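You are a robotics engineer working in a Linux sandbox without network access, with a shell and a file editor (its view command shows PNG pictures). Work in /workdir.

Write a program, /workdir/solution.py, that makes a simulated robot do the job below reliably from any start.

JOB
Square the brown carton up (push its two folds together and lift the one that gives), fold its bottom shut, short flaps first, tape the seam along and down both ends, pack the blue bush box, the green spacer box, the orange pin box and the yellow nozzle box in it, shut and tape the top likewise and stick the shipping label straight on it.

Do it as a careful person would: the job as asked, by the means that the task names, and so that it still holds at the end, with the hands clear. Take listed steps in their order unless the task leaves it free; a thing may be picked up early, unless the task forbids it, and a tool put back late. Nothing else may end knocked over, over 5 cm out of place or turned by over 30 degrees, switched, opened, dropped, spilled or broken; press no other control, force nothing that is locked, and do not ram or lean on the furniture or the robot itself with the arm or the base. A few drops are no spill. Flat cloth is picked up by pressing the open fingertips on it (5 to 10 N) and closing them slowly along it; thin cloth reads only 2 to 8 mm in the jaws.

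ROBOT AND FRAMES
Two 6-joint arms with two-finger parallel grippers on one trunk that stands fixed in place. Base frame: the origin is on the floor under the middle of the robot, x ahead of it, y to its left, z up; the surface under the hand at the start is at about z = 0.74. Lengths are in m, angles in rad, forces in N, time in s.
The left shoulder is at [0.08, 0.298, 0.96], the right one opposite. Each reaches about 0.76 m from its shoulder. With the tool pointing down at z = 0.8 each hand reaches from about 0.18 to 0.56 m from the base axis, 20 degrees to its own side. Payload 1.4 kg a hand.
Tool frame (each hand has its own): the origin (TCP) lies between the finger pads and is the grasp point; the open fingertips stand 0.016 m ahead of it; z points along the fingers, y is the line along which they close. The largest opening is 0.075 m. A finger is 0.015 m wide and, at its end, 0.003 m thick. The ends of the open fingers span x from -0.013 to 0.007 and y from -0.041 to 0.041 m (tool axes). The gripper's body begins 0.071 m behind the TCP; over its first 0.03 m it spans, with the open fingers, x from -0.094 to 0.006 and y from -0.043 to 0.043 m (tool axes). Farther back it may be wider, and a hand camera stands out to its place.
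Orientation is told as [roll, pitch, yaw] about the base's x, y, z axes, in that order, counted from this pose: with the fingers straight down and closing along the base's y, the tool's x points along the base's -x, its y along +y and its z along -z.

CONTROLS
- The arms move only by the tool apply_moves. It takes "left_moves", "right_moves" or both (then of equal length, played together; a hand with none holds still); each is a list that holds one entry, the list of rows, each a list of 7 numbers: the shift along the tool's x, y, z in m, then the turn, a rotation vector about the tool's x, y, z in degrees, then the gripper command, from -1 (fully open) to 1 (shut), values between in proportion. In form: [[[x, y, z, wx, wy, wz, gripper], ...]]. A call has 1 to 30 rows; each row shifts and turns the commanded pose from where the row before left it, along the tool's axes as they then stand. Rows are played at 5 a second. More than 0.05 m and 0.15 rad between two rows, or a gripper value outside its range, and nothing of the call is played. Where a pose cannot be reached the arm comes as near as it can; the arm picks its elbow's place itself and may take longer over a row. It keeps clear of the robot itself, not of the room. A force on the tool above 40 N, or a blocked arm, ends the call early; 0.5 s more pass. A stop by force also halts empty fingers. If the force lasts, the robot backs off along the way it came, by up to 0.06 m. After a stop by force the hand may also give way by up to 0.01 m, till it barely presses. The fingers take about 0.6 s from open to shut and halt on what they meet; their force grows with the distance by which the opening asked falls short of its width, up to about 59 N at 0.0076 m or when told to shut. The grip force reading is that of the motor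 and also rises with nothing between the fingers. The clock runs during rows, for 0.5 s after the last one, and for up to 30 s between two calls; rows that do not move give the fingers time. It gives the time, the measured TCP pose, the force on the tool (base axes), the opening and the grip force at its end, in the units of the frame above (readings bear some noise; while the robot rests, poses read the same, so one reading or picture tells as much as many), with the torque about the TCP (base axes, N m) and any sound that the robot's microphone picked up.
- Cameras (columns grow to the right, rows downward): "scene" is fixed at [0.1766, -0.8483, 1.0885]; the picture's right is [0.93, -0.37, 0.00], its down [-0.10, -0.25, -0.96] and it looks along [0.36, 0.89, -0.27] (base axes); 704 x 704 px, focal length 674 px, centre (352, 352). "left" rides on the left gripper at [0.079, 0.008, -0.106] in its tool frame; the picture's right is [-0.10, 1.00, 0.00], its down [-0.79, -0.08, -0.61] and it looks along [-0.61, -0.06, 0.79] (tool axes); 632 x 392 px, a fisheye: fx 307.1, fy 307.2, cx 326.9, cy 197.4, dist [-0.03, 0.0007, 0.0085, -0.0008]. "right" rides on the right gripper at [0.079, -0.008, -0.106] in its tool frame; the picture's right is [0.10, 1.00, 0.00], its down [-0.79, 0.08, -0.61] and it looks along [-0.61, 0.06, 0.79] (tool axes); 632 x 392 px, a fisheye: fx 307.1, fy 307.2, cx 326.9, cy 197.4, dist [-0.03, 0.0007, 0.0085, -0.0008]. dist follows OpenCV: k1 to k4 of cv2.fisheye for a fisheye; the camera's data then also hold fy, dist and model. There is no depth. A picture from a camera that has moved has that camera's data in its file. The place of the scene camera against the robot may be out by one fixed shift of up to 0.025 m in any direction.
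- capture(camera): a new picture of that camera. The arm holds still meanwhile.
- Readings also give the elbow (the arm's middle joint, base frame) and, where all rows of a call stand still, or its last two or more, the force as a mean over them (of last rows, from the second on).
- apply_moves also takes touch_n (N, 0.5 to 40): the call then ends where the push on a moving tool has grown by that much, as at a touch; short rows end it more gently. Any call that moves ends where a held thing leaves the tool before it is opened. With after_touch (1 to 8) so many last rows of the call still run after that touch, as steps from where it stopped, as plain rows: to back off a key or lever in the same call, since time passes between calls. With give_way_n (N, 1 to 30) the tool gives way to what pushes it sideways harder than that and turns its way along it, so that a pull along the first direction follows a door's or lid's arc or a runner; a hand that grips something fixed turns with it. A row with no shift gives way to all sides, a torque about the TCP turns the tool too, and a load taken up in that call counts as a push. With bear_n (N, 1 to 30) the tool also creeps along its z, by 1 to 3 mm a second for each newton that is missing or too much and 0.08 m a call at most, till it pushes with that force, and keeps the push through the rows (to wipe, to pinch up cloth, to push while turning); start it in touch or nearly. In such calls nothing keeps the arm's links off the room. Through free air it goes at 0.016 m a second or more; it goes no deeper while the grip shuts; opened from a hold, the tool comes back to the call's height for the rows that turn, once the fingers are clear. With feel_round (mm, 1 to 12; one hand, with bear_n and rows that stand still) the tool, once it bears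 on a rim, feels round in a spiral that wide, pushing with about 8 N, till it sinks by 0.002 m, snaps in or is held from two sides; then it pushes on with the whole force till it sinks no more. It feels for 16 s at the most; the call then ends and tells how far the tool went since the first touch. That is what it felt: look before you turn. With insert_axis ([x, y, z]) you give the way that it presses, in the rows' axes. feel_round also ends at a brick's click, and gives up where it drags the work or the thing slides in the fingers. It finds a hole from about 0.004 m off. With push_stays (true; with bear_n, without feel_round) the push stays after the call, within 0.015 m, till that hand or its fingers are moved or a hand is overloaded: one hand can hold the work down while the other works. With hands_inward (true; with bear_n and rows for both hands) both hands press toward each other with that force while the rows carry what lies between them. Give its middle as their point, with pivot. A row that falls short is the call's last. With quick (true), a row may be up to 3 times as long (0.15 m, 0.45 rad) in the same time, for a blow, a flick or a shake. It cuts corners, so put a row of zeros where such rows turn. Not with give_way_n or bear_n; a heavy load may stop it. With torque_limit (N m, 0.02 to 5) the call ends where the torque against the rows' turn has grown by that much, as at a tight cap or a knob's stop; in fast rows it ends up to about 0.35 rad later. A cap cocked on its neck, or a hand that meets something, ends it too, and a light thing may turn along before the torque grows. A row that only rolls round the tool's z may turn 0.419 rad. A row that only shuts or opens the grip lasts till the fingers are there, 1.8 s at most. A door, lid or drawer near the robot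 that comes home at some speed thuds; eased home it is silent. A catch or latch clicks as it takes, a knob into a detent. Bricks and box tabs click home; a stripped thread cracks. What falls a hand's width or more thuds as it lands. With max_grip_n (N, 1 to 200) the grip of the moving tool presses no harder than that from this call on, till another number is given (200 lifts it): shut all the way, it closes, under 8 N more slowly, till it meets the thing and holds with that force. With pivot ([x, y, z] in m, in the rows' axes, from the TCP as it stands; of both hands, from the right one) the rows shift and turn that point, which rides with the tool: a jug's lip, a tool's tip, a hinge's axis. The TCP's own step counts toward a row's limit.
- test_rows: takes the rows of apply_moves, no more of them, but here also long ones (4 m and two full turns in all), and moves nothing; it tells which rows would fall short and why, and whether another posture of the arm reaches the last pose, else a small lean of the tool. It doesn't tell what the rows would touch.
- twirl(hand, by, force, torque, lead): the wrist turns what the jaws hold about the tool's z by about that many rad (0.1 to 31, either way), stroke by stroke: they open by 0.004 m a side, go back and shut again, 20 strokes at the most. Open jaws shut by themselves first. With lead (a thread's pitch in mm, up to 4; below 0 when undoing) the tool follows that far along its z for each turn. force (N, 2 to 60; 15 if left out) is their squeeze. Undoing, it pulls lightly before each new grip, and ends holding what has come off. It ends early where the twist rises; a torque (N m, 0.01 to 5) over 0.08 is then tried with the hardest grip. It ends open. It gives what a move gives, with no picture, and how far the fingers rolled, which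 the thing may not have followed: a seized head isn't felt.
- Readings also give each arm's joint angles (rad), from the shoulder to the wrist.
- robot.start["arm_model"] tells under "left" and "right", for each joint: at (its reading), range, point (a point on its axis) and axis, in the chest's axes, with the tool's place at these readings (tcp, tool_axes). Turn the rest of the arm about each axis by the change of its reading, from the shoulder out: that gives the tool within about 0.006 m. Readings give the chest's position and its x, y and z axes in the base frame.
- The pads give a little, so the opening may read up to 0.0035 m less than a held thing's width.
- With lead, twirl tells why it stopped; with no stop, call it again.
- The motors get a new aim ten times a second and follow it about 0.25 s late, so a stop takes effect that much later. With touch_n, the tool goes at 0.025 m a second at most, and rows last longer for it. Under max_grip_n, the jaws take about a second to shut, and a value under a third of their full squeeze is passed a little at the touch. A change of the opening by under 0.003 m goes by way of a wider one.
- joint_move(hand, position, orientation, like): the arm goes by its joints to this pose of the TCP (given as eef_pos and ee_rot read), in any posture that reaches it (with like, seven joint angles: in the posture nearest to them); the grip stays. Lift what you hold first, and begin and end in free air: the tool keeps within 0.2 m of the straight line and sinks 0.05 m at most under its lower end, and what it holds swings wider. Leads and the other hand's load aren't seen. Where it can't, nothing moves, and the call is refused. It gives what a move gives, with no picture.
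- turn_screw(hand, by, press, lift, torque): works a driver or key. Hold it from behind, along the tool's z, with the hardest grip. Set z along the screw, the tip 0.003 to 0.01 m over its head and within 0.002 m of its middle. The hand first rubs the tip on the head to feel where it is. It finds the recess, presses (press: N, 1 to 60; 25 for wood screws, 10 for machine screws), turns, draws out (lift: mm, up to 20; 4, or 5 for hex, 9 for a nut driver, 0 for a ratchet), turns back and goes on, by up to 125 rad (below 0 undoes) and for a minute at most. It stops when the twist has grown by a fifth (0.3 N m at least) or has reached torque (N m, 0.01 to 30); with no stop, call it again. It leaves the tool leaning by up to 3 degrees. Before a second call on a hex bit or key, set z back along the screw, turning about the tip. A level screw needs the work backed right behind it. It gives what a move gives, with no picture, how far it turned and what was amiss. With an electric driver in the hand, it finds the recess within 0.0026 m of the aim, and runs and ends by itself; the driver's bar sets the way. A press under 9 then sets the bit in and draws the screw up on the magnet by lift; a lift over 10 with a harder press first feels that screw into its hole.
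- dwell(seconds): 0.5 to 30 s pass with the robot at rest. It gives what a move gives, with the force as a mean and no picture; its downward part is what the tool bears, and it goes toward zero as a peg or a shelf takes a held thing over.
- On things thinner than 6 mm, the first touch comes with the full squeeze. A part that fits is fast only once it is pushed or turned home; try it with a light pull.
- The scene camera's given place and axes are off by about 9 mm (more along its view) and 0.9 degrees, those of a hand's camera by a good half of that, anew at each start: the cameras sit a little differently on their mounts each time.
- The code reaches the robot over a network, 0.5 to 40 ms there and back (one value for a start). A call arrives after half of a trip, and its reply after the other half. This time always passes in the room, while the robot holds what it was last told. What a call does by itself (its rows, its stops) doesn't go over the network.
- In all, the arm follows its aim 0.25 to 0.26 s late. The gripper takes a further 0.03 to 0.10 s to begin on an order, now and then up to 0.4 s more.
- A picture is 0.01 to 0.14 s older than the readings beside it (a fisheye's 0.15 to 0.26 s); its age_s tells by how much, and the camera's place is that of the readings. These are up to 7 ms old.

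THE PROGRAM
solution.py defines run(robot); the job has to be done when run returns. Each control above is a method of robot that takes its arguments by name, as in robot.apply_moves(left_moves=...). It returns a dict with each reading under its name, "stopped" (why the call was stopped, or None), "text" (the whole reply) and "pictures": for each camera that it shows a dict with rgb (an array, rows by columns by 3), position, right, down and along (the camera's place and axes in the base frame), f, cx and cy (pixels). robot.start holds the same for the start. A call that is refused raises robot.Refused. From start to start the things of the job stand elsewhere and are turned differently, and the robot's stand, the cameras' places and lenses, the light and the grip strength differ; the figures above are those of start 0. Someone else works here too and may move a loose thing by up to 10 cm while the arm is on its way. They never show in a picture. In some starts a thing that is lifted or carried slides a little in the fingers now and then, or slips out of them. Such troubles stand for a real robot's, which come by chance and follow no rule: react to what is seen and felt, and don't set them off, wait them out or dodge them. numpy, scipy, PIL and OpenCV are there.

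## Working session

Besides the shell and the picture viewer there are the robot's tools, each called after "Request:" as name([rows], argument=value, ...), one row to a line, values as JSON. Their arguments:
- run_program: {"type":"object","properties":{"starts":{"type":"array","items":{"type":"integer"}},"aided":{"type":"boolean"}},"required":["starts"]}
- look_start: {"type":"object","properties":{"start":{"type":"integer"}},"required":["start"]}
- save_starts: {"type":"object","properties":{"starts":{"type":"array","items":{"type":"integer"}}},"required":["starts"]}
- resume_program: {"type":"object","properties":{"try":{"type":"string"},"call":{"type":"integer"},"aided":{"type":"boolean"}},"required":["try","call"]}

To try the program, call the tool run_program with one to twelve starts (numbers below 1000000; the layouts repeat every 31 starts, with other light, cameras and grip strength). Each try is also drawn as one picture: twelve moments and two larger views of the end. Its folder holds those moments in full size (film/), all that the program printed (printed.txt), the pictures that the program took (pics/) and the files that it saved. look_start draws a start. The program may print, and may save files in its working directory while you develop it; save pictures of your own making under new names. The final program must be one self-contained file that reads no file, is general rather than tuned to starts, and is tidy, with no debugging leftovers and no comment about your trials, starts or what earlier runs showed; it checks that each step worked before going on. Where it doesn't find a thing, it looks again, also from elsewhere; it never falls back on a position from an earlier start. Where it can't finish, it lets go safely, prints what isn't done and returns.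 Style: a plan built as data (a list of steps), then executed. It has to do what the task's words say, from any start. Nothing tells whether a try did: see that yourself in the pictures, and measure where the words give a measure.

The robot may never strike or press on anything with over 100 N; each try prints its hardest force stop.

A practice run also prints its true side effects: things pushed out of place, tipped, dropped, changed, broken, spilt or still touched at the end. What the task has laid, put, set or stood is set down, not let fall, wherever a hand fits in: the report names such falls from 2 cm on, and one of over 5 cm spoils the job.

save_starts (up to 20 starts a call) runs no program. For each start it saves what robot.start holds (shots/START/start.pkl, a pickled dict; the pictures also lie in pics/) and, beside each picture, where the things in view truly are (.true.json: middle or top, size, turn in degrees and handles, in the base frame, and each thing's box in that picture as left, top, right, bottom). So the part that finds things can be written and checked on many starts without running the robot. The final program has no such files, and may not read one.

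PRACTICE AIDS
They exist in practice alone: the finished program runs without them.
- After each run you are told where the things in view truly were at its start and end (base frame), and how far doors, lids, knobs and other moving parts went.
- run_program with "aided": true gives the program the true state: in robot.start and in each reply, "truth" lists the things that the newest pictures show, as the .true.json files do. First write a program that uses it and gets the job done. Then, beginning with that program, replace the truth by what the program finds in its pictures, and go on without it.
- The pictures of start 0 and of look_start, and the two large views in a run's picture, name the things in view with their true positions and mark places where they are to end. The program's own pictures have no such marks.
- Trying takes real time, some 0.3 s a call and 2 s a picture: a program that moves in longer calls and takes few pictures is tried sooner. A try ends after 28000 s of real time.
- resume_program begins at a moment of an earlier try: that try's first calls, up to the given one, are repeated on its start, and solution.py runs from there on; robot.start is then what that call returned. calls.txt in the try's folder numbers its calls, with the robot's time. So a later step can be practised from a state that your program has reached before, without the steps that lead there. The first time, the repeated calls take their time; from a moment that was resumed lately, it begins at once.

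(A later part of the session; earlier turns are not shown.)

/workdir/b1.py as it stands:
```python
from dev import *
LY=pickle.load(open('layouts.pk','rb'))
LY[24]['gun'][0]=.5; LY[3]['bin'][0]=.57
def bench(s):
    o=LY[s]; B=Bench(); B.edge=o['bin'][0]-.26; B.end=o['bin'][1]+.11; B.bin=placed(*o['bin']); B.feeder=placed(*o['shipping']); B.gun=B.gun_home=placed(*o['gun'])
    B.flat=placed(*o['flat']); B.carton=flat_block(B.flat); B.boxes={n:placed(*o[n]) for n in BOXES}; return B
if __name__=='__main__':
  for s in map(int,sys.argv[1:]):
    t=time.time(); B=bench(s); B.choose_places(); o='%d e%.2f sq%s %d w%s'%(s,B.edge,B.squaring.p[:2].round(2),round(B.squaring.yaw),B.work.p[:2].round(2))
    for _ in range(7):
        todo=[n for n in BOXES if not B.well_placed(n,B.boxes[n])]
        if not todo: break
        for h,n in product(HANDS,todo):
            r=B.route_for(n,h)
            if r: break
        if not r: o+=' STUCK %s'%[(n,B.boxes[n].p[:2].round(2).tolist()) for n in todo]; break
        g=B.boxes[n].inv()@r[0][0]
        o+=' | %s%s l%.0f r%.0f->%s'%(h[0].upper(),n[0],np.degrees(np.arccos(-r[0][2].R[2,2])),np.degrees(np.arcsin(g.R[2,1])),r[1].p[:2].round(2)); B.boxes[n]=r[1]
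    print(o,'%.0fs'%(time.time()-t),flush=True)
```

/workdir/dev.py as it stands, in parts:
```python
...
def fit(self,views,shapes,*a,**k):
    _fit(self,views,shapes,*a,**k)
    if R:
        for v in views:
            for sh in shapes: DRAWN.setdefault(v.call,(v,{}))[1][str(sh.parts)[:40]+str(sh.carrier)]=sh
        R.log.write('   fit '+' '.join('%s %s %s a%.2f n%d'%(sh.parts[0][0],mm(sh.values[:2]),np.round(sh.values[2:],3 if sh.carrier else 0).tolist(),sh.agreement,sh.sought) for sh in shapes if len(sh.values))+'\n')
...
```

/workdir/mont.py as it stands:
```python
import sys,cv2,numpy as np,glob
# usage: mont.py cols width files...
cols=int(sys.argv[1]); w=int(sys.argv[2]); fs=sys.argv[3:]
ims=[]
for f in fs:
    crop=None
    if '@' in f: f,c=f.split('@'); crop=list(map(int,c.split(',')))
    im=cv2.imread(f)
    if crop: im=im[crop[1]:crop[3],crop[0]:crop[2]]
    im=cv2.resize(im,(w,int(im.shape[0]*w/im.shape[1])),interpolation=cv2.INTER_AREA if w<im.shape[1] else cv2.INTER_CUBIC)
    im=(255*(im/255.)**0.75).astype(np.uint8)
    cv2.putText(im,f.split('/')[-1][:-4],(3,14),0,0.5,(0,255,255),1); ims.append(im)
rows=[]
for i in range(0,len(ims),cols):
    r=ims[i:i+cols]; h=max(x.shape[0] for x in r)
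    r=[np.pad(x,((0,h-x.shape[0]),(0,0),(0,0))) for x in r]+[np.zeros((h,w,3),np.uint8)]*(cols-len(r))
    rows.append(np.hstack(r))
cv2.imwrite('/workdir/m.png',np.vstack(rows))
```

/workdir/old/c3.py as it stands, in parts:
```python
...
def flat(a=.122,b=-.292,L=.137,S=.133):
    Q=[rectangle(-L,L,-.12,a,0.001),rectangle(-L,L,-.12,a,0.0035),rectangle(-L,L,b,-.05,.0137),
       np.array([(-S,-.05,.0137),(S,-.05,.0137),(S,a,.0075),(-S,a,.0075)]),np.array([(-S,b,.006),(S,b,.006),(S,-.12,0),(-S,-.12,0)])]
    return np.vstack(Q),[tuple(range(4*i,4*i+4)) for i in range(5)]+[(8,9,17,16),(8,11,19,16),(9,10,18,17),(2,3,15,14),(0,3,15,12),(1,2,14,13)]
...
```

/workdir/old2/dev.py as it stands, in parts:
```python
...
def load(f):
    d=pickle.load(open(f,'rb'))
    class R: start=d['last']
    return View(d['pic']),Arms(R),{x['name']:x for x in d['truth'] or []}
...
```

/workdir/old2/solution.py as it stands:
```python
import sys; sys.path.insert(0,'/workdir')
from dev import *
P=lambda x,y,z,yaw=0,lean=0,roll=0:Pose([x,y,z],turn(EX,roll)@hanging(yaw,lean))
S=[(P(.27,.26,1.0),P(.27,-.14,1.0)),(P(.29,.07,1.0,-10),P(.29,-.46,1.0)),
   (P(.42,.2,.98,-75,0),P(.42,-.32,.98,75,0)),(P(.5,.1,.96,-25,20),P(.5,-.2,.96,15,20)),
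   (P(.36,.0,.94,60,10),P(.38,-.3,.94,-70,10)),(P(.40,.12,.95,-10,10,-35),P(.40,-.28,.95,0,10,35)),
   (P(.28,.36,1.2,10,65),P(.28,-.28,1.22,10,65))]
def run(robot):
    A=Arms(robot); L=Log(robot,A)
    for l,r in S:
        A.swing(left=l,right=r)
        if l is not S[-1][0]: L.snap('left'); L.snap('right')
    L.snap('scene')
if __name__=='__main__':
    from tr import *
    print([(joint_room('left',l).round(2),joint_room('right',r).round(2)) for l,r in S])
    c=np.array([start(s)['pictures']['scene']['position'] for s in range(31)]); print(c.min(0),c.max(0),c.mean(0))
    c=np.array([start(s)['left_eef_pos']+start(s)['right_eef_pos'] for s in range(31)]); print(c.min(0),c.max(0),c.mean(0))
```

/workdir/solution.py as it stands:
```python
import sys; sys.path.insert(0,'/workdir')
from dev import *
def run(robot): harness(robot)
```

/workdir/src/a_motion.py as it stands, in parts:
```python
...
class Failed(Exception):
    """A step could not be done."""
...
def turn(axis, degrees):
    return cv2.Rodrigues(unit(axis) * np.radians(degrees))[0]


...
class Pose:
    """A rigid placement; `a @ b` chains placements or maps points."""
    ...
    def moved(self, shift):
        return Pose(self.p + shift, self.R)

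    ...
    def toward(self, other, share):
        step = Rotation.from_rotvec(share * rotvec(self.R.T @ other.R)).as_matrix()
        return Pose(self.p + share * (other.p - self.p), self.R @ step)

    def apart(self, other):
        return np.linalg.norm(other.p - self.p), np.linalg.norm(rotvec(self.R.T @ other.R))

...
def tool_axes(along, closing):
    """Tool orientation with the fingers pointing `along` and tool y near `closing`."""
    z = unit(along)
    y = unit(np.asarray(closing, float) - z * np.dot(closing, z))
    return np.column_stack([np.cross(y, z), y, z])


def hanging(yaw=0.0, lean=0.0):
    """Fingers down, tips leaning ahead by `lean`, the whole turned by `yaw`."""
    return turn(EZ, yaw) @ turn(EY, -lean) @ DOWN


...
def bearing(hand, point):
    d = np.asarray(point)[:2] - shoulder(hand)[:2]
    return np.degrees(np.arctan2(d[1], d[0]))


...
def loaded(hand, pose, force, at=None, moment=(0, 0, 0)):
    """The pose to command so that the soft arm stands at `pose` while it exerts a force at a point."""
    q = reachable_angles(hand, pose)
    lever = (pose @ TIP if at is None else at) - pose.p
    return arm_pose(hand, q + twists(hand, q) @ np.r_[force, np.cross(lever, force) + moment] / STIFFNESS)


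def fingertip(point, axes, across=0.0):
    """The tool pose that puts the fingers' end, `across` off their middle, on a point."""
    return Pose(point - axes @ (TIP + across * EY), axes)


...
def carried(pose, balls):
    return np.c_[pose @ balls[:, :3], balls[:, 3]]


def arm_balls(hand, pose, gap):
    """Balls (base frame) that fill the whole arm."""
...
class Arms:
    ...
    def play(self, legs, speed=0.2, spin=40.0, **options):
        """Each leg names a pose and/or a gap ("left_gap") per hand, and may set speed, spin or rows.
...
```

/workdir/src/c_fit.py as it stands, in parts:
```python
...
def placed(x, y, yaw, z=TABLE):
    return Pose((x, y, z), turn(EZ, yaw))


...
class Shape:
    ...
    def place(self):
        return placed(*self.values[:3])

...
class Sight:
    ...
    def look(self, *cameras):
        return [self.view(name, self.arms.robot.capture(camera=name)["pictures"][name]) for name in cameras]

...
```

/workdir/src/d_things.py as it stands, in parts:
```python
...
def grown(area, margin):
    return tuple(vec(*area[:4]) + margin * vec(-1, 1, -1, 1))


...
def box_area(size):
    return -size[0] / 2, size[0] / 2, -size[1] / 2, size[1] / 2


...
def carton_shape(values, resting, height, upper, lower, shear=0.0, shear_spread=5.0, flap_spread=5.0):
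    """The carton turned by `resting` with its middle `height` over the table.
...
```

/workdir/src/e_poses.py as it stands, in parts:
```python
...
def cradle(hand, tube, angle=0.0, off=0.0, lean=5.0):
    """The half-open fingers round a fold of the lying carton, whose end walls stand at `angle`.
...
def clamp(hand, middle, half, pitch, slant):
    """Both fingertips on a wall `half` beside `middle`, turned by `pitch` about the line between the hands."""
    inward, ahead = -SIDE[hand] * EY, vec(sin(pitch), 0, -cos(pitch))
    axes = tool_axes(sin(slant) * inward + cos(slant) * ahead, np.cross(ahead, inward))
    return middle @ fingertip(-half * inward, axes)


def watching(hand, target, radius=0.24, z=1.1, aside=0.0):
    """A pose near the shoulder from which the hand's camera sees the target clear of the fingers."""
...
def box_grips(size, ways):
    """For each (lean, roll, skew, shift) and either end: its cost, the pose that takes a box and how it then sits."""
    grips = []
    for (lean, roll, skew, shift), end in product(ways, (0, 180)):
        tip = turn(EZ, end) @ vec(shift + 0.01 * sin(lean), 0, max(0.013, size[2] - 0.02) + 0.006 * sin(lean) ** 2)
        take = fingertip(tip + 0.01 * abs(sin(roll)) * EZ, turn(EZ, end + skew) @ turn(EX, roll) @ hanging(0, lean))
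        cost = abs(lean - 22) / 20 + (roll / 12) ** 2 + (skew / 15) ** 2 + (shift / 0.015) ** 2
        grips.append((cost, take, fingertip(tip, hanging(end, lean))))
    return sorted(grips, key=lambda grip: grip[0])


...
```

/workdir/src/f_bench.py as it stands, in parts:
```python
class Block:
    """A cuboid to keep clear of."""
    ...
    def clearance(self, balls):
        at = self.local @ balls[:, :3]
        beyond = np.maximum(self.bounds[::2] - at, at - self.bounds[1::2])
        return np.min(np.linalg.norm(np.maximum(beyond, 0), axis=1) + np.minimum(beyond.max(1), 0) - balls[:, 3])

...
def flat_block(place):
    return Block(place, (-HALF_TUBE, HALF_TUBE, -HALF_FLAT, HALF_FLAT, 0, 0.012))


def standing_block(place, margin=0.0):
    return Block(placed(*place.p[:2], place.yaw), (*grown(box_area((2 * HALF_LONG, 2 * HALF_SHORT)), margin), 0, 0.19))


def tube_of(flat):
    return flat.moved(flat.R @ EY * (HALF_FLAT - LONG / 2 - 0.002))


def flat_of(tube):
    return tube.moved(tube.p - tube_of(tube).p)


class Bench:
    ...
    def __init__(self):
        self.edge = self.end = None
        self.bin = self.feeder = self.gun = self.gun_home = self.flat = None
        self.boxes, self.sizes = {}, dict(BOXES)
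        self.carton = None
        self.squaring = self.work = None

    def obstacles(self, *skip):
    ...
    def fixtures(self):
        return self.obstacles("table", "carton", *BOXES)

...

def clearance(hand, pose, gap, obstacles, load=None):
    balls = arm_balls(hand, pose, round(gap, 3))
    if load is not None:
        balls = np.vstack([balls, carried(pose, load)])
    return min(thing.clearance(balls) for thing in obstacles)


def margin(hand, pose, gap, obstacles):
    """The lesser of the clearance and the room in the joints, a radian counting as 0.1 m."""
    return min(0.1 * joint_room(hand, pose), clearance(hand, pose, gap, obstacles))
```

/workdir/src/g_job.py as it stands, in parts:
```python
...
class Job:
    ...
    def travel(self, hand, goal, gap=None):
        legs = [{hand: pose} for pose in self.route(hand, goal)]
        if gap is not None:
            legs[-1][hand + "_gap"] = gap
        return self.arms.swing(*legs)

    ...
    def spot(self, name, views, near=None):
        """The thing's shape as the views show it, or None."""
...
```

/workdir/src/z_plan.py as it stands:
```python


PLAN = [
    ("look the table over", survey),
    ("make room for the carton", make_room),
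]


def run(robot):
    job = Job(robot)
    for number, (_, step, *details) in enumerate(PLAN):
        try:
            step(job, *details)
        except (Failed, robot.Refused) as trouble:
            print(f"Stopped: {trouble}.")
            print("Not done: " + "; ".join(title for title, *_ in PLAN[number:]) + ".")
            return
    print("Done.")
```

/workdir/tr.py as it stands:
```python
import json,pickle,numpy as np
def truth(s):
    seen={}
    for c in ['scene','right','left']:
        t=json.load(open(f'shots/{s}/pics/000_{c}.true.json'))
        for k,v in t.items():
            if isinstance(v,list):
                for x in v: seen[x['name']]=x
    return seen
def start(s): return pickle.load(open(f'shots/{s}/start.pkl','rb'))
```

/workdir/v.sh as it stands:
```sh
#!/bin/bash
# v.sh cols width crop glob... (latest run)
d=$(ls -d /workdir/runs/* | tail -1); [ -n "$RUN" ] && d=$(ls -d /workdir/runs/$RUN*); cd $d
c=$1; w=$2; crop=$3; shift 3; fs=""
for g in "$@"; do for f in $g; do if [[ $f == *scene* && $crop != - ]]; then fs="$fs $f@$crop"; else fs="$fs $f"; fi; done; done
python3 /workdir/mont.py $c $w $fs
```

```bash
cd /workdir; python3 - <<'EOF'
p='/workdir/src/e_poses.py'; s=open(p).read()
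a=s.index("        tip = turn(EZ, end) @ vec(shift"); b=s.index("    return sorted(grips")
s=s[:a]+"""        tip = vec(shift + 0.01 * sin(lean), 0, max(0.013, size[2] - 0.02) + 0.006 * sin(lean) ** 2)
        take = fingertip(tip + 0.01 * abs(sin(roll)) * EZ, turn(EZ, skew) @ turn(EX, roll) @ hanging(0, lean))
        cost = abs(lean - 22) / 20 + (roll / 12) ** 2 + (skew / 15) ** 2 + (shift / 0.015) ** 2
        grips.append((cost, placed(0, 0, end, 0) @ take, fingertip(tip, hanging(0, lean))))
"""+s[b:]
open(p,'w').write(s)
EOF
python3 - <<'EOF'
import pickle,numpy as np
from tr import *
LY=pickle.load(open('layouts.pk','rb'))
for s in range(31):
    T=truth(s); o=LY[s]
    print(s,'bin',np.round(o['bin'],2),T.get('notes bin',{}).get('centre'),'lab',np.round(o['shipping'],2),'flat',np.round(o['flat'],2),'gun',np.round(o['gun'],2))
EOF
(python3 b1.py $(seq 0 15) > o1.txt &  python3 b1.py $(seq 16 30) > o2.txt; wait); cat o1.txt o2.txt
```

```text
0 bin [0.52 0.42 0.  ] [0.52, 0.415, 0.802] lab [0.62 0.2  0.  ] flat [ 0.45 -0.12  0.28] gun [ 0.39 -0.48 10.82]
1 bin [0.47 0.36 0.  ] [0.47, 0.365, 0.802] lab [0.57 0.16 0.  ] flat [ 0.4  -0.18 -0.62] gun [ 0.33 -0.54 10.73]
2 bin [0.52 0.42 0.  ] None lab [0.62 0.2  0.  ] flat [ 0.45 -0.12  0.8 ] gun [ 0.39 -0.48 11.06]
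3 bin [0.62 0.42 0.  ] None lab [0.67 0.2  0.  ] flat [ 0.5  -0.11  0.9 ] gun [ 0.44 -0.47 10.37]
4 bin [0.52 0.26 0.  ] None lab [  0.61   0.03 -30.  ] flat [ 0.46 -0.3   2.  ] gun [ 0.39 -0.6   3.51]
5 bin [0.57 0.26 0.  ] None lab [0.67 0.06 0.  ] flat [ 0.5  -0.27  1.22] gun [ 0.44 -0.63 11.26]
6 bin [0.52 0.26 0.  ] None lab [ 6.1e-01 -2.0e-02  2.7e+01] flat [ 0.38 -0.27 12.3 ] gun [ 0.43 -0.57  4.88]
7 bin [0.52 0.26 0.  ] [0.52, 0.265, 0.802] lab [  0.64   0.06 -13.  ] flat [  0.51  -0.25 -27.36] gun [ 0.45 -0.65 16.24]
8 bin [0.52 0.32 0.  ] [0.52, 0.315, 0.802] lab [ 0.62  0.06 19.  ] flat [ 0.43 -0.24  2.65] gun [ 0.4  -0.59 31.76]
9 bin [0.52 0.36 0.  ] [0.52, 0.365, 0.802] lab [0.66 0.08 1.  ] flat [ 0.46 -0.2   8.77] gun [ 0.38 -0.51  1.91]
10 bin [0.47 0.26 0.  ] [0.47, 0.265, 0.802] lab [0.57 0.06 0.  ] flat [ 0.4  -0.28  0.73] gun [ 0.34 -0.64 12.29]
11 bin [0.52 0.42 0.  ] [0.52, 0.415, 0.802] lab [ 0.61  0.22 -5.  ] flat [ 0.48 -0.11 -8.94] gun [ 0.38 -0.51  5.71]
12 bin [0.52 0.26 0.  ] None lab [0.62 0.1  0.  ] flat [ 0.45 -0.22  1.06] gun [ 0.39 -0.57 11.54]
13 bin [0.47 0.26 0.  ] None lab [ 0.5   0.08 17.  ] flat [ 0.39 -0.26 23.09] gun [ 0.39 -0.66  9.88]
14 bin [0.57 0.26 0.  ] None lab [ 0.64  0.12 28.  ] flat [ 0.43 -0.21  1.4 ] gun [ 0.38 -0.55  3.86]
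15 bin [0.52 0.26 0.  ] None lab [  0.63   0.05 -33.  ] flat [  0.42  -0.29 -11.99] gun [ 0.4  -0.64 21.41]
16 bin [0.52 0.26 0.  ] None lab [ 0.65  0.08 10.  ] flat [  0.46  -0.27 -27.6 ] gun [ 0.42 -0.62 17.23]
17 bin [0.47 0.26 0.  ] [0.47, 0.265, 0.802] lab [ 0.55  0.05 13.  ] flat [ 0.48 -0.26 28.44] gun [ 0.33 -0.67  4.27]
18 bin [0.57 0.26 0.  ] None lab [ 0.68  0.11 -4.  ] flat [  0.53  -0.27 -30.2 ] gun [ 0.49 -0.6  -7.6 ]
19 bin [0.52 0.26 0.  ] [0.52, 0.265, 0.802] lab [ 0.61  0.02 -7.  ] flat [ 0.49 -0.31 -3.46] gun [ 0.45 -0.66  7.93]
20 bin [0.52 0.26 0.  ] None lab [ 0.67  0.1  -3.  ] flat [ 0.4  -0.24 -8.24] gun [ 0.43 -0.62 10.55]
21 bin [0.47 0.26 0.  ] None lab [0.57 0.1  0.  ] flat [ 0.4  -0.22  0.32] gun [ 0.34 -0.58 10.27]
22 bin [0.62 0.26 0.  ] None lab [ 0.73  0.08 -6.  ] flat [ 0.49 -0.28 11.85] gun [ 0.5  -0.63 -1.44]
23 bin [0.57 0.42 0.  ] None lab [ 0.72  0.12 12.  ] flat [ 0.51 -0.18 21.31] gun [ 0.42 -0.5   5.27]
24 bin [0.62 0.26 0.  ] [0.62, 0.265, 0.802] lab [  0.74   0.09 -29.  ] flat [ 0.53 -0.3  21.47] gun [ 0.6  -0.65  6.02]
25 bin [0.52 0.42 0.  ] None lab [0.62 0.16 0.  ] flat [ 0.45 -0.17  0.44] gun [ 0.39 -0.53 10.3 ]
26 bin [0.62 0.26 0.  ] None lab [ 0.75  0.05 -7.  ] flat [ 0.5  -0.29 14.54] gun [ 0.45 -0.59  9.89]
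27 bin [0.47 0.32 0.  ] [0.47, 0.315, 0.802] lab [ 0.6   0.06 13.  ] flat [ 0.48 -0.23 -7.2 ] gun [ 0.38 -0.6   0.59]
28 bin [0.57 0.36 0.  ] [0.57, 0.365, 0.802] lab [ 0.7   0.16 17.  ] flat [ 0.42 -0.2  12.07] gun [ 0.49 -0.53 25.82]
29 bin [0.57 0.26 0.  ] None lab [  0.65   0.11 -11.  ] flat [ 0.44 -0.3   1.35] gun [ 0.42 -0.64  3.27]
30 bin [0.57 0.26 0.  ] [0.57, 0.265, 0.802] lab [ 0.71  0.07 21.  ] flat [ 0.46 -0.27 10.19] gun [ 0.45 -0.61 17.95]
0 e0.26 sq[ 0.37 -0.04] -7 w[ 0.39 -0.12] | Lb l22 r0->[0.33 0.49] 1s
1 e0.21 sq[ 0.39 -0.08] -14 w[ 0.39 -0.12] | Lg l5 r0->[0.27 0.44] 2s
2 e0.26 sq[ 0.37 -0.04] -7 w[ 0.39 -0.12] | Lb l22 r0->[0.33 0.49] | Lo l22 r0->[0.33 0.41] 2s
3 e0.31 sq[ 0.41 -0.08] -14 w[ 0.42 -0.1 ] STUCK [('orange', [0.71, 0.1])] 2s
4 e0.26 sq[ 0.39 -0.12] 0 w[ 0.39 -0.12] | Lb l22 r0->[0.33 0.34] | Lo l22 r0->[0.33 0.26] 3s
5 e0.31 sq[ 0.45 -0.14] 0 w[ 0.42 -0.1 ] | Lb l22 r0->[0.38 0.34] | Lo l35 r0->[0.38 0.26] 2s
6 e0.26 sq[ 0.39 -0.12] 0 w[ 0.38 -0.12] | Lb l22 r0->[0.33 0.34] | Lo l22 r0->[0.33 0.26] 2s
7 e0.26 sq[ 0.41 -0.18] -7 w[ 0.39 -0.12] | Lb l22 r0->[0.33 0.34] | Lo l22 r0->[0.32 0.25] 2s
8 e0.26 sq[ 0.37 -0.1 ] -7 w[ 0.39 -0.12] | Lb l22 r0->[0.33 0.39] | Lo l22 r0->[0.33 0.31] 2s
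9 e0.26 sq[ 0.39 -0.08] -7 w[ 0.39 -0.12] | Lb l22 r0->[0.33 0.44] | Lo l22 r0->[0.3  0.19] 2s
10 e0.21 sq[ 0.37 -0.18] -14 w[ 0.39 -0.12] | Lb l22 r0->[0.27 0.34] | Lo l22 r20->[0.38 0.11] 3s
11 e0.26 sq[ 0.37 -0.08] -7 w[ 0.39 -0.12] 1s
12 e0.26 sq[ 0.37 -0.12] -7 w[ 0.39 -0.12] | Lb l22 r0->[0.33 0.34] | Lo l22 r0->[0.33 0.11] 2s
13 e0.21 sq[ 0.37 -0.22] -14 w[ 0.39 -0.12] | Lb l22 r0->[0.27 0.34] | Lo l52 r0->[0.41 0.06] 3s
14 e0.31 sq[ 0.41 -0.12] -14 w[ 0.42 -0.1 ] | Lb l35 r0->[0.38 0.34] | Lo l22 r0->[0.38 0.26] | Ly l52 r0->[0.46 0.12] 3s
15 e0.26 sq[ 0.39 -0.16] -7 w[ 0.39 -0.12] | Lb l22 r0->[0.33 0.34] | Lo l22 r0->[0.3 0.1] 3s
16 e0.26 sq[ 0.39 -0.16] -7 w[ 0.39 -0.12] | Lb l22 r0->[0.33 0.34] | Lo l22 r0->[0.33 0.26] 3s
17 e0.21 sq[ 0.37 -0.22] -14 w[ 0.39 -0.12] | Lb l22 r0->[0.27 0.34] | Lo l5 r0->[0.27 0.22] | Ly l52 r-20->[0.44 0.09] 4s
18 e0.31 sq[ 0.45 -0.16] 0 w[ 0.42 -0.1 ] | Lb l22 r0->[0.38 0.34] | Lo l22 r0->[0.38 0.26] | Ly l35 r0->[0.48 0.12] 2s
19 e0.26 sq[ 0.39 -0.12] 0 w[ 0.39 -0.12] | Lb l22 r0->[0.33 0.34] | Lo l22 r0->[0.33 0.26] | Ly l5 r10->[0.32 0.17] 4s
20 e0.26 sq[ 0.41 -0.18] -7 w[ 0.39 -0.12] | Lb l22 r0->[0.33 0.34] | Ly l10 r0->[0.3  0.11] 3s
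21 e0.21 sq[ 0.37 -0.12] 7 w[ 0.39 -0.12] | Lb l22 r0->[0.3  0.14] | Lo l22 r0->[0.41 0.09] | Ry l57 r0->[ 0.37 -0.08] | Ry l22 r0->[ 0.37 -0.08] | Ry l22 r0->[ 0.37 -0.08] | Ry l22 r0->[ 0.37 -0.08] | Ry l22 r0->[ 0.37 -0.08] 12s
22 e0.36 sq[ 0.48 -0.16] 0 w[ 0.47 -0.05] | Lg l22 r10->[0.43 0.34] | Lo l35 r-10->[0.42 0.15] | Ry l57 r10->[ 0.43 -0.15] | Ly l35 r0->[0.52 0.12] 5s
23 e0.31 sq[ 0.41 -0.06] -7 w[ 0.42 -0.1 ] | Lb l22 r0->[0.38 0.49] | Lo l22 r0->[0.38 0.41] 1s
24 e0.36 sq[ 0.48 -0.16] 0 w[ 0.47 -0.05] | Lb l22 r0->[0.43 0.34] | Ly l35 r0->[0.43 0.26] | Ro l45 r-20->[ 0.45 -0.18] | Lo l35 r-10->[0.53 0.12] 6s
25 e0.26 sq[ 0.37 -0.08] -7 w[ 0.39 -0.12] | Lg l22 r0->[0.33 0.49] | Lo l35 r0->[0.33 0.4 ] 2s
26 e0.36 sq[ 0.46 -0.1 ] 0 w[ 0.47 -0.05] | Lb l22 r0->[0.43 0.34] | Lo l52 r0->[0.43 0.26] | Ly l35 r0->[0.52 0.12] 4s
27 e0.21 sq[ 0.37 -0.16] -7 w[ 0.39 -0.12] | Lb l22 r0->[0.27 0.39] 1s
28 e0.31 sq[ 0.41 -0.16] -7 w[ 0.42 -0.1 ] | Lb l22 r0->[0.38 0.44] 1s
29 e0.31 sq[ 0.45 -0.16] 0 w[ 0.42 -0.1 ] | Lb l22 r0->[0.38 0.34] | Ly l22 r-10->[0.38 0.26] | Ro l52 r-10->[ 0.41 -0.16] | Lo l35 r0->[0.48 0.12] 5s
30 e0.31 sq[ 0.45 -0.12] 0 w[ 0.42 -0.1 ] | Lb l22 r0->[0.38 0.34] | Lg l22 r0->[0.38 0.26] | Lo l45 r10->[0.38 0.19] 2s
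```

```bash
cd /workdir; tail -n +22 runs/044_start2/log.txt | cut -c1-150; RUN=044_start2 ./v.sh 3 520 - 'o02[0-9]*.png' 'o03*.png'
```

```text
   fit 
   fit card [449 -125] [0.0] a0.89 n1739
   fit card [449 -125] [0.0] a0.90 n1603
   fit red [384 -488] [11.0] a0.89 n414
   fit dark [620 210] [-0.0] a0.70 n606
   fit blue [344 160] [-3.0] a0.96 n325
   fit green [300 343] [6.0] a0.79 n177
   fit orange [439 135] [48.0] a0.93 n392
   fit yellow [511 275] [154.0] a0.91 n323
   fit card [451 -125] [0.0] a0.88 n1740 red [387 -487] [10.0] a0.90 n513 dark [625 211] [-0.0] a0.72 n669 blue [346 160] [-3.0] a0.93 n366 green [304
#21 t37 run:3 c[450 -45 742] t0 in[405 -45 828] y-90.0 rw=2
== 1 make room for the carton
#22 t38 make_room:67>travel:77 |r [271 -332 1021] F[-1 0 -2] w75.1 c[450 -45 742] t0 in[405 -45 828] y-90.0 rw=2
#23 t41 take_box:22>travel:77 |l [325 159 839] F[1 0 1] w75.1 c[450 -45 742] t0 in[405 -45 828] y-90.0 
#24 t41 take_box:23>find:104 left
   fit blue [353 154] [-2.0] a0.95 n115
#25 t43 make_room:68>take_box:29 |l [345 153 771] F[0 -1 2] w75.1 c[450 -45 742] t0 in[405 -45 828] y-90.0 
#26 t45 make_room:68>take_box:30 |l [346 153 771] F[0 0 -1] w50.0 c[450 -45 742] t0 in[405 -45 828] y-90.0 
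#27 t46 make_room:68>take_box:32 |l [337 154 810] F[2 0 -6] w50.0 c[450 -45 742] t0 in[405 -45 828] y-90.0 
#28 t50 set_box:44>travel:77 |l [310 478 823] F[-2 -2 -2] w50.0 c[450 -45 742] t0 in[405 -45 828] y-90.0 rw=2
#29 t51 make_room:69>set_box:46 |l [320 477 771] F[-5 -2 11] w50.0 c[450 -45 742] t0 in[405 -45 828] y-90.0 rw=2
#30 t53 make_room:69>set_box:50 |l [313 479 823] F[1 0 -2] w64.0 c[450 -45 742] t0 in[405 -45 828] y-90.0 rw=2
#31 t54 make_room:67>travel:77 |r [272 -331 1021] F[-1 0 0] w75.1 c[450 -45 742] t0 in[405 -45 828] y-90.0 rw=2
#32 t61 take_box:22>travel:77 |l [429 121 835] F[0 0 2] w65.9 c[450 -45 742] t0 in[405 -45 828] y-90.0 
#33 t61 take_box:23>find:104 left
   fit orange [447 135] [48.0] a0.95 n98
#34 t62 make_room:68>take_box:29 |l [444 133 766] F[0 0 1] w65.9 c[450 -45 742] t0 in[405 -45 828] y-90.0 
#35 t64 make_room:68>take_box:30 |l [444 132 766] F[0 -1 -1] w39.7 c[450 -45 742] t0 in[405 -45 828] y-90.0 
#36 t65 make_room:68>take_box:32 |l [439 128 804] F[1 0 -3] w39.7 c[450 -45 742] t0 in[405 -45 828] y-90.0 
#37 t72 set_box:44>travel:77 |l [310 406 818] F[-1 0 -1] w39.7 c[450 -45 742] t0 in[405 -45 828] y-90.0 rw=2
#38 t73 make_room:69>set_box:46 |l [319 405 764] F[-2 -1 4] w40.0 c[450 -45 742] t0 in[405 -45 828] y-90.0 rw=2
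#39 t74 make_room:69>set_box:50 |l [312 406 818] F[1 0 -1] w54.0 c[450 -45 742] t0 in[405 -45 828] y-90.0 rw=2
#40 t76 run:3 c[450 -45 742] t0 in[405 -45 828] y-90.0 rw=2
```

View /workdir/m.png

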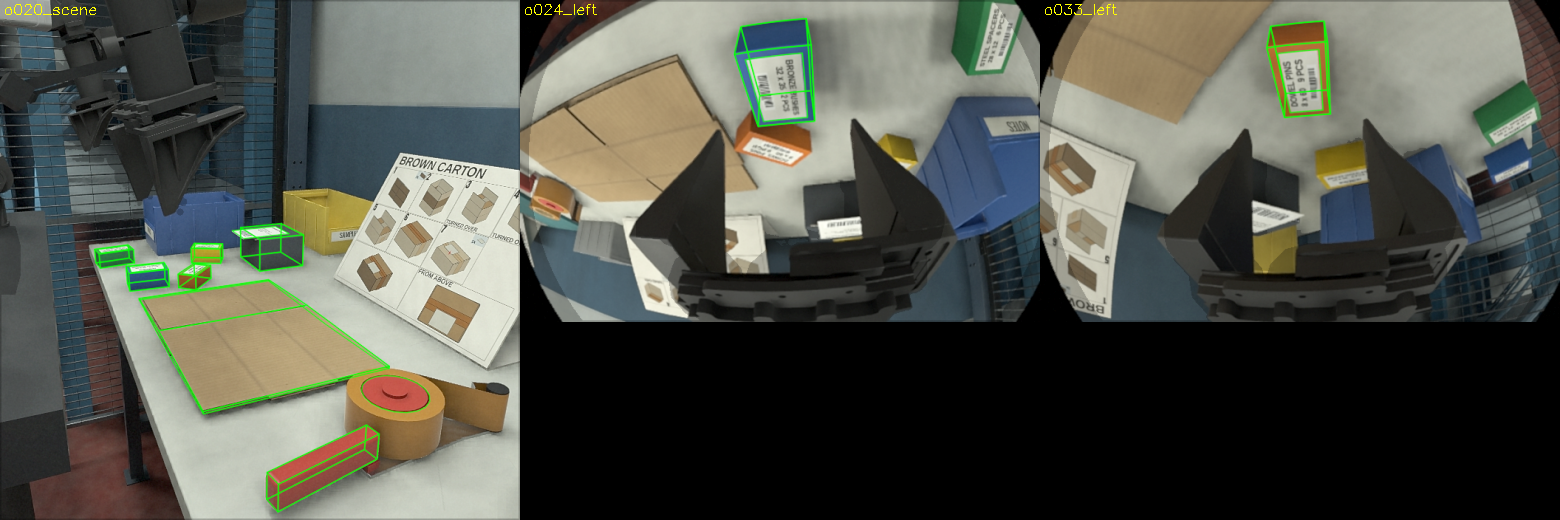

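```bash
cd /workdir; cat runs/009_*/solution.py; cut -c1-200 runs/009_*/printed.txt | tail -30; cut -c1-200 runs/022_*/printed.txt | tail -16
```

```text
import sys; sys.path.insert(0,'/workdir')
from dev import *
def tip(p,R,y=0): return Pose(p-R@vec(0,y,.016),R)
def run(robot):
    A=Arms(robot); L=Log(robot,A)
    RL=lambda t:turn(EX,-t)@hanging(0,2); RR=lambda t:turn(EX,t)@hanging(0,2)
    X=.425; g=.016
    ang=lambda:[x['now'] for x in A.last['truth'] if x['name'].endswith('right wall')][0]
    A.swing(left=tip([X,.087,.82],RL(25)),right=tip([X,-.345,.82],RR(25),g/2+.003),left_gap=0,right_gap=g)
    A.play([dict(left=tip([X,.087,.739],RL(25)),right=tip([X,-.345,.750],RR(25),g/2+.003))],speed=.08); L.show()
    l=tip([X,.068,.739],RL(25)); r=tip([X,-.33,.750],RR(25),g/2+.003)
    A.play([dict(left=l,right=r)],speed=.03); L.show(); L.carton(); L.snap('right');L.snap('left')
    for i in range(1,9):
        s=A.play([dict(left=l.turned(EX,-3*i,l@WRIST).moved([0,-.003*i,-.000*i]),right=r.turned(EX,3*i,r@WRIST).moved([0,.003*i,.002*i]))],speed=.03); L.show(str(ang()))
        if ang()>10 or s: break
    L.snap('scene');L.carton()
    if ang()<4: return
    def at(a,r=.158): 
        return dict(left=tip([X,.068,.741],RL(25)),right=tip([X,-.167-r*np.cos(np.radians(a)),.738+r*np.sin(np.radians(a))],RR(min(35,20+a)),g/2+.003))
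    A.play([at(a) for a in (max(ang(),30),max(ang(),45))],speed=.08); L.show(); L.carton(); L.snap('scene')
    A.play([at(a) for a in (60,75,90)],speed=.08); L.show(); L.carton(); L.snap('scene')
    A.play([at(a) for a in (75,60,45)],speed=.08); L.carton(); L.snap('scene')
 t=4 |l p[426  94 755] e[1 0 1] r[0 0 0] F[1 2 3] w0.0 |r p[ 423 -357  766] e[-1  5  7] r[1 0 0] F[ 0  0 11] w15.6 
 t=6 |l p[425  87 755] e[ 0 12  1] r[3 0 0] F[0 8 7] w0.0 |r p[ 423 -344  762] e[-2  3  2] r[1 0 0] F[ 0 -1  2] w15.9 
 c[0.45, -0.045, 0.742] t0 in[0.405, -0.045, 0.829] y-90.0 bbf=0 bw=178 lbf=0 ltf=0 lw=2 rbf=-0 rtf=-0 rw=2
2.0 t=7 |l p[425  68 757] e[0 4 0] r[1 0 0] F[2 2 2] w0.0 |r p[ 424 -339  765] e[-1 -3 -1] r[-1  0  0] F[ 2 -3  0] w16.1 
2.0 t=8 |l p[424  66 757] e[ 0 13 -5] r[3 0 0] F[-4  7  3] w0.0 |r p[ 428 -338  766] e[  3 -13  -6] r[-4 -1  1] F[ 0 -6  0] w16.4 
2.0 t=9 |l p[424  63 758] e[ 0 20 -9] r[6 0 0] F[ 2 10  2] w0.0 |r p[ 430 -338  768] e[  6 -23 -11] r[-7 -2  2] F[  3 -10  -1] w16.6 
2.2 t=10 |l p[424  61 758] e[ -1  28 -14] r[8 0 0] F[ 2 13  4] w0.0 |r p[ 433 -338  769] e[  8 -33 -17] r[-10  -3   2] F[  3 -14  -1] w17.0 
2.8 t=11 |l p[423  59 758] e[ -1  36 -19] r[11  0  1] F[ 5 17  6] w0.0 |r p[ 435 -337  770] e[ 10 -42 -23] r[-13  -4   3] F[  3 -17   0] w17.2 
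3.7 t=13 |l p[422  56 758] e[ -3  42 -25] r[13  0  1] F[ 0 24  6] w0.0 |r p[ 438 -337  773] e[ 14 -52 -28] r[-16  -5   4] F[ -2 -20   1] w17.5 
3.9 t=14 |l p[422  53 758] e[ -3  49 -31] r[15  0  2] F[ 5 26  9] w0.0 |r p[ 441 -337  774] e[ 16 -61 -35] r[-19  -7   4] F[  0 -24   1] w17.8 
4.5 t=15 |l p[421  50 759] e[ -4  55 -37] r[17  1  2] F[ 3 30  8] w0.0 |r p[ 446 -338  776] e[ 21 -71 -42] r[-22  -9   5] F[  5 -28   1] w18.1 
 c[0.455, -0.062, 0.742] t0 in[0.411, -0.065, 0.828] y-86.0 bbf=0 bw=176 lbf=0 ltf=0 lw=4 rbf=-0 rtf=-0 rw=4
 t=17 |l p[422  79 756] e[-2  4  1] r[1 1 0] F[-1  5  5] w0.0 |r p[ 427 -316  847] e[  2 -19 -10] r[-5 -2  2] F[  4 -11   0] w16.5 
 c[0.449, -0.039, 0.761] t9 in[0.404, -0.026, 0.847] y-89.0 bbf=0 bw=173 fbf=0 lbf=0 ltf=0 lw=7 rbf=-0 rtf=0 rw=7
 t=20 |l p[423  83 755] e[-2  9  0] r[2 0 0] F[-1  7  6] w0.0 |r p[ 425 -171  925] e[ 1 14 22] r[ 6  1 -1] F[ 1 -3 19] w15.1 
 c[0.449, -0.038, 0.743] t1 in[0.404, -0.039, 0.83] y-89.0 bbf=0 bw=92 fbf=0 lbf=0 ltf=0 lw=88 rbf=-0 rtf=0 rw=88
 c[0.448, -0.036, 0.742] t0 in[0.404, -0.037, 0.828] y-90.0 bbf=0 bw=147 fbf=0 lbf=0 ltf=1 lw=33 rbf=-0 rtf=0 rw=33
UNREACH right [ 0.389 -0.302  1.012] (array([-0.264,  0.478,  1.226,  1.585,  0.97 , -0.296]), np.float64(-0.048814863155198784))
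   NOTE right hand out of reach, approached as far as the arm can: row 7 (row 7: joint 4 at its end (1 is at the shoulder); short by 0.013 m and 0.0 rad)
 t=62 |l p[447  46 842] e[4 5 4] r[ 0 -1  1] F[-1 12  5] w49.7 |r p[ 435 -220  838] e[ 6  5 -1] r[ 0 -1 -1] F[ -4 -11   6] w49.7 
 c[0.451, -0.086, 0.742] t0 bbf=0 btf=0 bw=90 fbf=0 lbf=0 ltf=1 lw=90 rbf=-0 rtf=0 rw=90
 t=63 |l p[446  44 843] e[10  9  2] r[ 0 -1  4] F[ 2 19  4] w49.7 |r p[ 434 -219  838] e[12  1 -2] r[-2 -2 -2] F[ -1 -17   2] w49.7 
 c[0.451, -0.086, 0.742] t0 bbf=0 btf=0 bw=90 fbf=0 lbf=0 ltf=1 lw=90 rbf=-0 rtf=0 rw=90
 t=65 |l p[455  34 930] e[ 10  10 -14] r[ 4 -2  3] F[ 0 13 -1] w50.1 |r p[ 385 -218  932] e[  5   5 -11] r[-3 -1 -1] F[ -7 -13   0] w50.1 
 c[0.36, -0.074, 0.857] t45 in[0.389, -0.084, 0.949] y-106.0 bbf=0 btf=0 bw=88 lbf=0 ltf=1 lw=92 rbf=-0 rtf=0 rw=92
 t=67 |l p[457  33 902] e[  1  12 -12] r[ 3 -2 -1] F[-2 13  0] w49.9 |r p[ 388 -220  900] e[ -2   6 -14] r[-4 -1  1] F[ -7 -14   0] w50.1 
 c[0.333, -0.065, 0.894] t90 in[0.415, -0.095, 0.938] y-109.0 bbf=0 btf=0 bw=87 lbf=0 ltf=1 lw=93 rbf=-0 rtf=0 rw=93
 t=68 |l p[458  34 880] e[  2  12 -10] r[ 3 -2 -1] F[ 6 18  1] w49.9 |r p[ 390 -218  887] e[-1  8 -3] r[-1  0  0] F[ -6 -16   6] w50.2 
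 c[0.334, -0.066, 0.878] t90 in[0.416, -0.094, 0.922] y-108.0 bbf=0 btf=0 bw=86 lbf=0 ltf=1 lw=94 rbf=-0 rtf=0 rw=94
 c[0.333, -0.066, 0.876] t90 in[0.415, -0.092, 0.921] y-108.0 bbf=0 btf=0 bw=87 lbf=0 ltf=1 lw=93 rbf=-0 rtf=0 rw=93
watch right wall [1, 3] [92.8, 92.8, 92.8]
```

```bash
cd /workdir; cat > src/i_carton.py <<'EOF'


LYING = np.column_stack([EY, -EZ, -EX])
OPEN, SHUT = (0, 0, 0, 0), (90, 90, 90, 90)


def best_of(hand, choices, track, obstacles=(), gap=0.0, enough=0.03):
    """The first choice whose track leaves the hand enough margin, else the one that leaves most."""
    def room(choice):
        return min(enough, *(margin(hand, pose, gap, obstacles) for pose in track(choice)))

    return max(choices, key=room)


def look_round(job, target, step_back):
    """Pictures from all cameras, after the hands have stepped back so many times."""
    if step_back:
        for h in HANDS:
            job.travel(h, watching(h, target, 0.22, 1.02 + 0.06 * step_back, 15 * SIDE[h] * (step_back - 1)))
    return job.sight.look(*HANDS, "scene")


def find_flat(job):
    bench = job.bench
    for step_back in range(3):
        shape = job.spot("flat", look_round(job, bench.flat.p, step_back), None if step_back else bench.flat)
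        if shape and shape.agreement > 0.6 and np.all(shape.doubt < (0.003, 0.003, 1)):
            bench.flat, bench.carton = shape.place, flat_block(shape.place)
            return
    raise Failed("the flat carton is not to be seen")


def fit_carton(job, views, guess, *form, **spreads):
    """The carton's shape in the views; tries further guesses where the first one does not fit."""
    guesses = [(0, 0, 0)] + [(r * cos(a), r * sin(a), 0) for r in (0.045, 0.09) for a in range(0, 360, 60)]
    best = None
    for change in guesses[:1] + [(0, 0, 20), (0, 0, -20)] + guesses[1:]:
        shape = carton_shape(vec(*guess.p[:2], guess.yaw) + change, *form, **spreads)
        job.sight.fit(views, [shape], (40, 20, 10, 5, 3))
        if best is None or shape.agreement > best.agreement:
            best = shape
        if best.agreement > 0.7:
            break
    return best if best.agreement > 0.5 else None


def find_carton(job, upper=OPEN, flap_spread=5.0, step_back=0):
    """Find the standing carton; returns the angles of its upper flaps."""
    bench = job.bench
    lower, height = (SHUT, HINGE + 0.0055) if bench.bottom_down else (OPEN, HALF_TUBE)
    for step_back in range(step_back, 3):
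        views = look_round(job, bench.standing.p, step_back)
        shape = fit_carton(job, views, bench.standing, np.eye(3), height, upper, lower, flap_spread=flap_spread)
        if shape and np.all(shape.doubt[:3] < (0.003, 0.003, 1.5)):
            bench.stand(placed(*shape.values[:3], TABLE + height + HINGE))
            return shape.values[4:8]
    raise Failed("the carton does not stand where it should")


def find_lying(job, tube):
    """The opened carton on its side: its middle and how far its walls lean; None where it is not open."""
    for step_back in (1, 2):
        shape = fit_carton(job, look_round(job, tube.p, step_back), tube, LYING, HALF_SHORT - 0.001, OPEN, OPEN,
                           shear=8, shear_spread=20)
        if shape:
            job.bench.carton = Block(shape.place, (-HALF_TUBE, HALF_TUBE, -0.14, 0.14, 0, 2 * HALF_SHORT))
            return placed(*shape.values[:3], TABLE + HALF_SHORT), shape.values[3]
    return None


def slide_flat(job):
    """With a fingertip of each hand on it, slide the flat carton to where both can reach its folds."""
    arms, bench = job.arms, job.bench
    goal = flat_of(bench.squaring)

    def on_flat(hand, place, lean, z=0.01):
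        point = place @ vec(-0.02, 0.12 * SIDE[hand], z)
        return fingertip(point, place.R @ hanging(bearing(hand, goal.p) - goal.toward(bench.flat, 0.5).yaw, lean))

    for _ in range(5):
        start = bench.flat
        if np.all(np.less(start.apart(goal), (0.02, 0.09))):
            return
        leans = {h: best_of(h, range(10, 61, 10), lambda lean: [on_flat(h, p, lean, 0.05) for p in (start, goal)],
                            bench.fixtures()) for h in HANDS}
        for h in HANDS:
            job.travel(h, on_flat(h, start, leans[h], 0.07), 0.0)
        find_flat(job)
        if start.apart(bench.flat)[0] < 0.02:
            way = [bench.flat.toward(goal, share) for share in np.linspace(0, 1, 6)]
            arms.play([{h: on_flat(h, way[0], leans[h]) for h in HANDS}]
                      + [{h: loaded(h, on_flat(h, place, leans[h], 0.007), -4 * EZ) for h in HANDS} for place in way[:1] + way]
                      + [{h: on_flat(h, goal, leans[h], z) for h in HANDS} for z in (0.01, 0.09)], speed=0.09)
            bench.flat = goal
            find_flat(job)
    raise Failed("the flat carton does not slide to its place")


def pop_open(job, squeeze):
    """Push the folds together, lift the one that gives and fold it well past square, so that it stays."""
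    arms, tube = job.arms, tube_of(job.bench.flat)

    def both(angle, force, off=-0.005, rise=0.0):
        left, right = cradle("left", tube, 0, off), cradle("right", tube, angle, off).moved(rise * EZ)
        along = tube.R @ turn(EX, -angle * 0.42) @ EY
        return {"left": loaded("left", left, -force * along), "right": loaded("right", right, force * along)}

    arms.play([both(0, 0, 0.012), {**both(0, 0, -0.008), "rows": 3}, {**both(0, squeeze, rise=0.002), "rows": 4},
               both(0, squeeze, rise=0.03), both(20, 12), both(32, 8), both(45, 5), both(60, 3, -0.002),
               both(75, 3, 0), both(90, 3, 0)], speed=0.08)
    away = cradle("left", tube, 0, 0.03)
    arms.go("left", away.moved(0.03 * EZ), away.moved(tube.R @ vec(-0.02, 0.01, 0.15)))
    job.bench.carton = Block(tube, (-HALF_TUBE, HALF_TUBE, -HALF_LONG, HALF_LONG, 0, 2 * HALF_SHORT))
    job.travel("left", watching("left", tube.p, 0.22, 1.08))
    arms.go("right", *(loaded("right", cradle("right", tube, angle), -5 * EZ) for angle in (100, 112, 124, 135)),
            *(cradle("right", tube, angle) for angle in (120, 105, 90)),
            cradle("right", tube, 78, 0.01).moved(0.01 * EZ), cradle("right", tube, 70, 0.02).moved(0.06 * EZ), speed=0.1)


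def square_up(job):
    bench = job.bench
    for squeeze in (22, 24, 26, 28):
        slide_flat(job)
        for h in HANDS:
            job.travel(h, cradle(h, tube_of(bench.flat), 0, 0.012).moved(0.06 * EZ), CRADLE_GAP)
        planned = bench.flat
        find_flat(job)
        if planned.apart(bench.flat)[0] < 0.02:
            pop_open(job, squeeze)
            bench.lying = find_lying(job, tube_of(bench.flat))
            if bench.lying:
                bench.flat = None
                return
            find_flat(job)
    raise Failed("the carton does not open")
EOF
python3 - <<'EOF'
p='/workdir/src/f_bench.py'; s=open(p).read()
s=s.replace("""        self.carton = None
        self.squaring = self.work = None
""","""        self.carton = self.lying = self.standing = None
        self.bottom_down = False
        self.squaring = self.work = None

    def stand(self, place):
        \"\"\"Note where the carton stands: the middle of its upper opening, x along its length.\"\"\"
        self.standing, self.carton = place, standing_block(place, 0.004, place.p[2] + FLAP + 0.004 - TABLE)
""")
s=s.replace("""def standing_block(place, margin=0.0):
    return Block(placed(*place.p[:2], place.yaw), (*grown(box_area((2 * HALF_LONG, 2 * HALF_SHORT)), margin), 0, 0.19))""",
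"""def standing_block(place, spare=0.0, height=0.19):
    return Block(placed(*place.p[:2], place.yaw), (*grown(box_area((2 * HALF_LONG, 2 * HALF_SHORT)), spare), 0, height))""")
s=s.replace("""def clearance(hand, pose, gap, obstacles, load=None):
    balls = arm_balls(hand, pose, round(gap, 3))
    if load is not None:
        balls = np.vstack([balls, carried(pose, load)])
    return min(thing.clearance(balls) for thing in obstacles)""","""def clearance(hand, pose, gap, obstacles):
    balls = arm_balls(hand, pose, round(gap, 3))
    return min((thing.clearance(balls) for thing in obstacles), default=1.0)""")
open(p,'w').write(s)
p='/workdir/src/z_plan.py'; s=open(p).read()
s=s.replace("""make_room),
""","""make_room),
    ("square the carton up", square_up),
""")
open(p,'w').write(s)
EOF
python3 - <<'EOF'
from dev import *
def clamp0(h,c,half,phi,sig,cam,yaw=0):
    n=-SIDE[h]*EY; d=vec(np.sin(np.radians(phi)),0,-np.cos(np.radians(phi)))
    z=np.sin(np.radians(sig))*n+np.cos(np.radians(sig))*d
    R=tool_axes(z,np.cross(n,d))
    if R[:,0]@n*cam<0: R=R@turn(EZ,180)
    return Pose(c,turn(EZ,yaw))@fingertip(-n*half,R)
for h in HANDS: print(clamp0(h,vec(.4,0,.85),.12,70,60,1).apart(clamp(h,placed(.4,0,0,.85),.12,70,60)))
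EOF
```

```text
(np.float64(0.0), np.float64(1.3576244273104436e-16))
(np.float64(0.0), np.float64(8.048081841164876e-17))
```

Request:
resume_program(try="044_start1", call=31, aided=true)

```text
start 1: the program ran to its end; ended at 248 s after 124 calls; force stops 1, the hardest at 45 N; side effects: none; picture: runs/045_start1/film.png
truly, at the start (base frame, m): brown carton middle [0.4, -0.095, 0.742], turned -90.0 degrees; blue bush box middle [0.31, 0.274, 0.759], turned 6.0 degrees; brown carton inside top [0.355, -0.095, 0.828], turned -90.0 degrees; green spacer box middle [0.295, 0.195, 0.757], turned -87.0 degrees; orange pin box middle [0.35, 0.132, 0.755], turned 84.0 degrees; yellow nozzle box middle [0.468, 0.174, 0.758], turned -122.0 degrees; shipping label middle [0.57, 0.155, 0.815], turned -90.0 degrees; brown carton left bottom flap middle [0.31, -0.06, 0.749], turned to 0.0 degrees (shut 90.0, open 0.0); brown carton front bottom flap middle [0.306, -0.095, 0.742], turned to 0.0 degrees (shut 90.0, open 0.0); brown carton left wall middle [0.4, -0.06, 0.749], turned to 2.0 degrees (shut 90.0, open 0.0); brown carton back bottom flap middle [0.306, -0.265, 0.752], turned to 0.0 degrees (shut 90.0, open 0.0); brown carton back wall middle [0.4, -0.265, 0.752], turned to 178.0 degrees (shut 90.0, open 0.0); brown carton left top flap middle [0.49, -0.06, 0.749], turned to 0.0 degrees (shut 90.0, open 0.0); brown carton front top flap middle [0.494, -0.095, 0.742], turned to 0.0 degrees (shut 90.0, open 0.0); brown carton right bottom flap middle [0.31, -0.3, 0.745], turned to -0.0 degrees (shut 90.0, open 0.0); notes bin middle [0.47, 0.365, 0.802], turned -90.0 degrees
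truly, at the end (base frame, m): brown carton middle [0.384, -0.116, 0.742], turned -106.0 degrees; blue bush box middle [0.308, 0.301, 0.759], turned 36.0 degrees; brown carton inside top [0.342, -0.103, 0.828], turned -106.0 degrees; green spacer box middle [0.263, 0.431, 0.757], turned -90.0 degrees; orange pin box middle [0.38, 0.252, 0.755], turned 74.0 degrees; yellow nozzle box middle [0.482, 0.227, 0.758], turned -106.0 degrees; shipping label middle [0.61, 0.225, 0.815], turned -114.0 degrees; brown carton back bottom flap middle [0.247, -0.253, 0.751], turned to 0.2 degrees (shut 90.0, open 0.0); brown carton back wall middle [0.337, -0.279, 0.752], turned to 178.0 degrees (shut 90.0, open 0.0); brown carton right bottom flap middle [0.241, -0.288, 0.745], turned to 0.2 degrees (shut 90.0, open 0.0); brown carton right wall middle [0.327, -0.313, 0.745], turned to 2.0 degrees (shut 90.0, open 0.0); brown carton back top flap middle [0.427, -0.305, 0.751], turned to 0.3 degrees (shut 90.0, open 0.0); brown carton front bottom flap middle [0.294, -0.09, 0.742], turned to 0.3 degrees (shut 90.0, open 0.0); brown carton right top flap middle [0.414, -0.338, 0.745], turned to 0.1 degrees (shut 90.0, open 0.0); brown carton left bottom flap middle [0.308, -0.057, 0.749], turned to -0.2 degrees (shut 90.0, open 0.0); brown carton left wall middle [0.394, -0.082, 0.749], turned to 2.0 degrees (shut 90.0, open 0.0)
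truly, parts that move: brown carton left bottom flap turns from 90 (shut) to 0 (open) degrees: 0 at the start, -0.3 to 0 on the way, -0.2 at the end; brown carton front bottom flap turns from 90 (shut) to 0 (open) degrees: 0 at the start, 0 to 0.3 on the way, 0.3 at the end; brown carton left wall turns from 90 (shut) to 0 (open) degrees: 2 at the start, 2 to 2 on the way, 2 at the end; brown carton back bottom flap turns from 90 (shut) to 0 (open) degrees: 0 at the start, 0 to 0.2 on the way, 0.2 at the end; brown carton back wall turns from 90 (shut) to 0 (open) degrees: 178 at the start, 178 to 178 on the way, 178 at the end; brown carton left top flap turns from 90 (shut) to 0 (open) degrees: 0 at the start, 0 to 0.4 on the way, 0.2 at the end; brown carton front top flap turns from 90 (shut) to 0 (open) degrees: 0 at the start, -0.1 to 0 on the way, 0 at the end; brown carton right bottom flap turns from 90 (shut) to 0 (open) degrees: -0 at the start, -0 to 0.2 on the way, 0.2 at the end
from 044_start1/state_02_31_57.6.pk 0.0008
  NOTE #46 t82 square_up:129>pop_open:108 stopped in row 27 (right hand): the force on the tool passed its limit at 45 N (the readings are from after the stop); the command
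  NOTE #47 t84 square_up:129>pop_open:112 stopped in row 5 (right hand): the held thing left the tool; the commanded pose is now the measured one
FAILED 2 #155 the carton does not open
```

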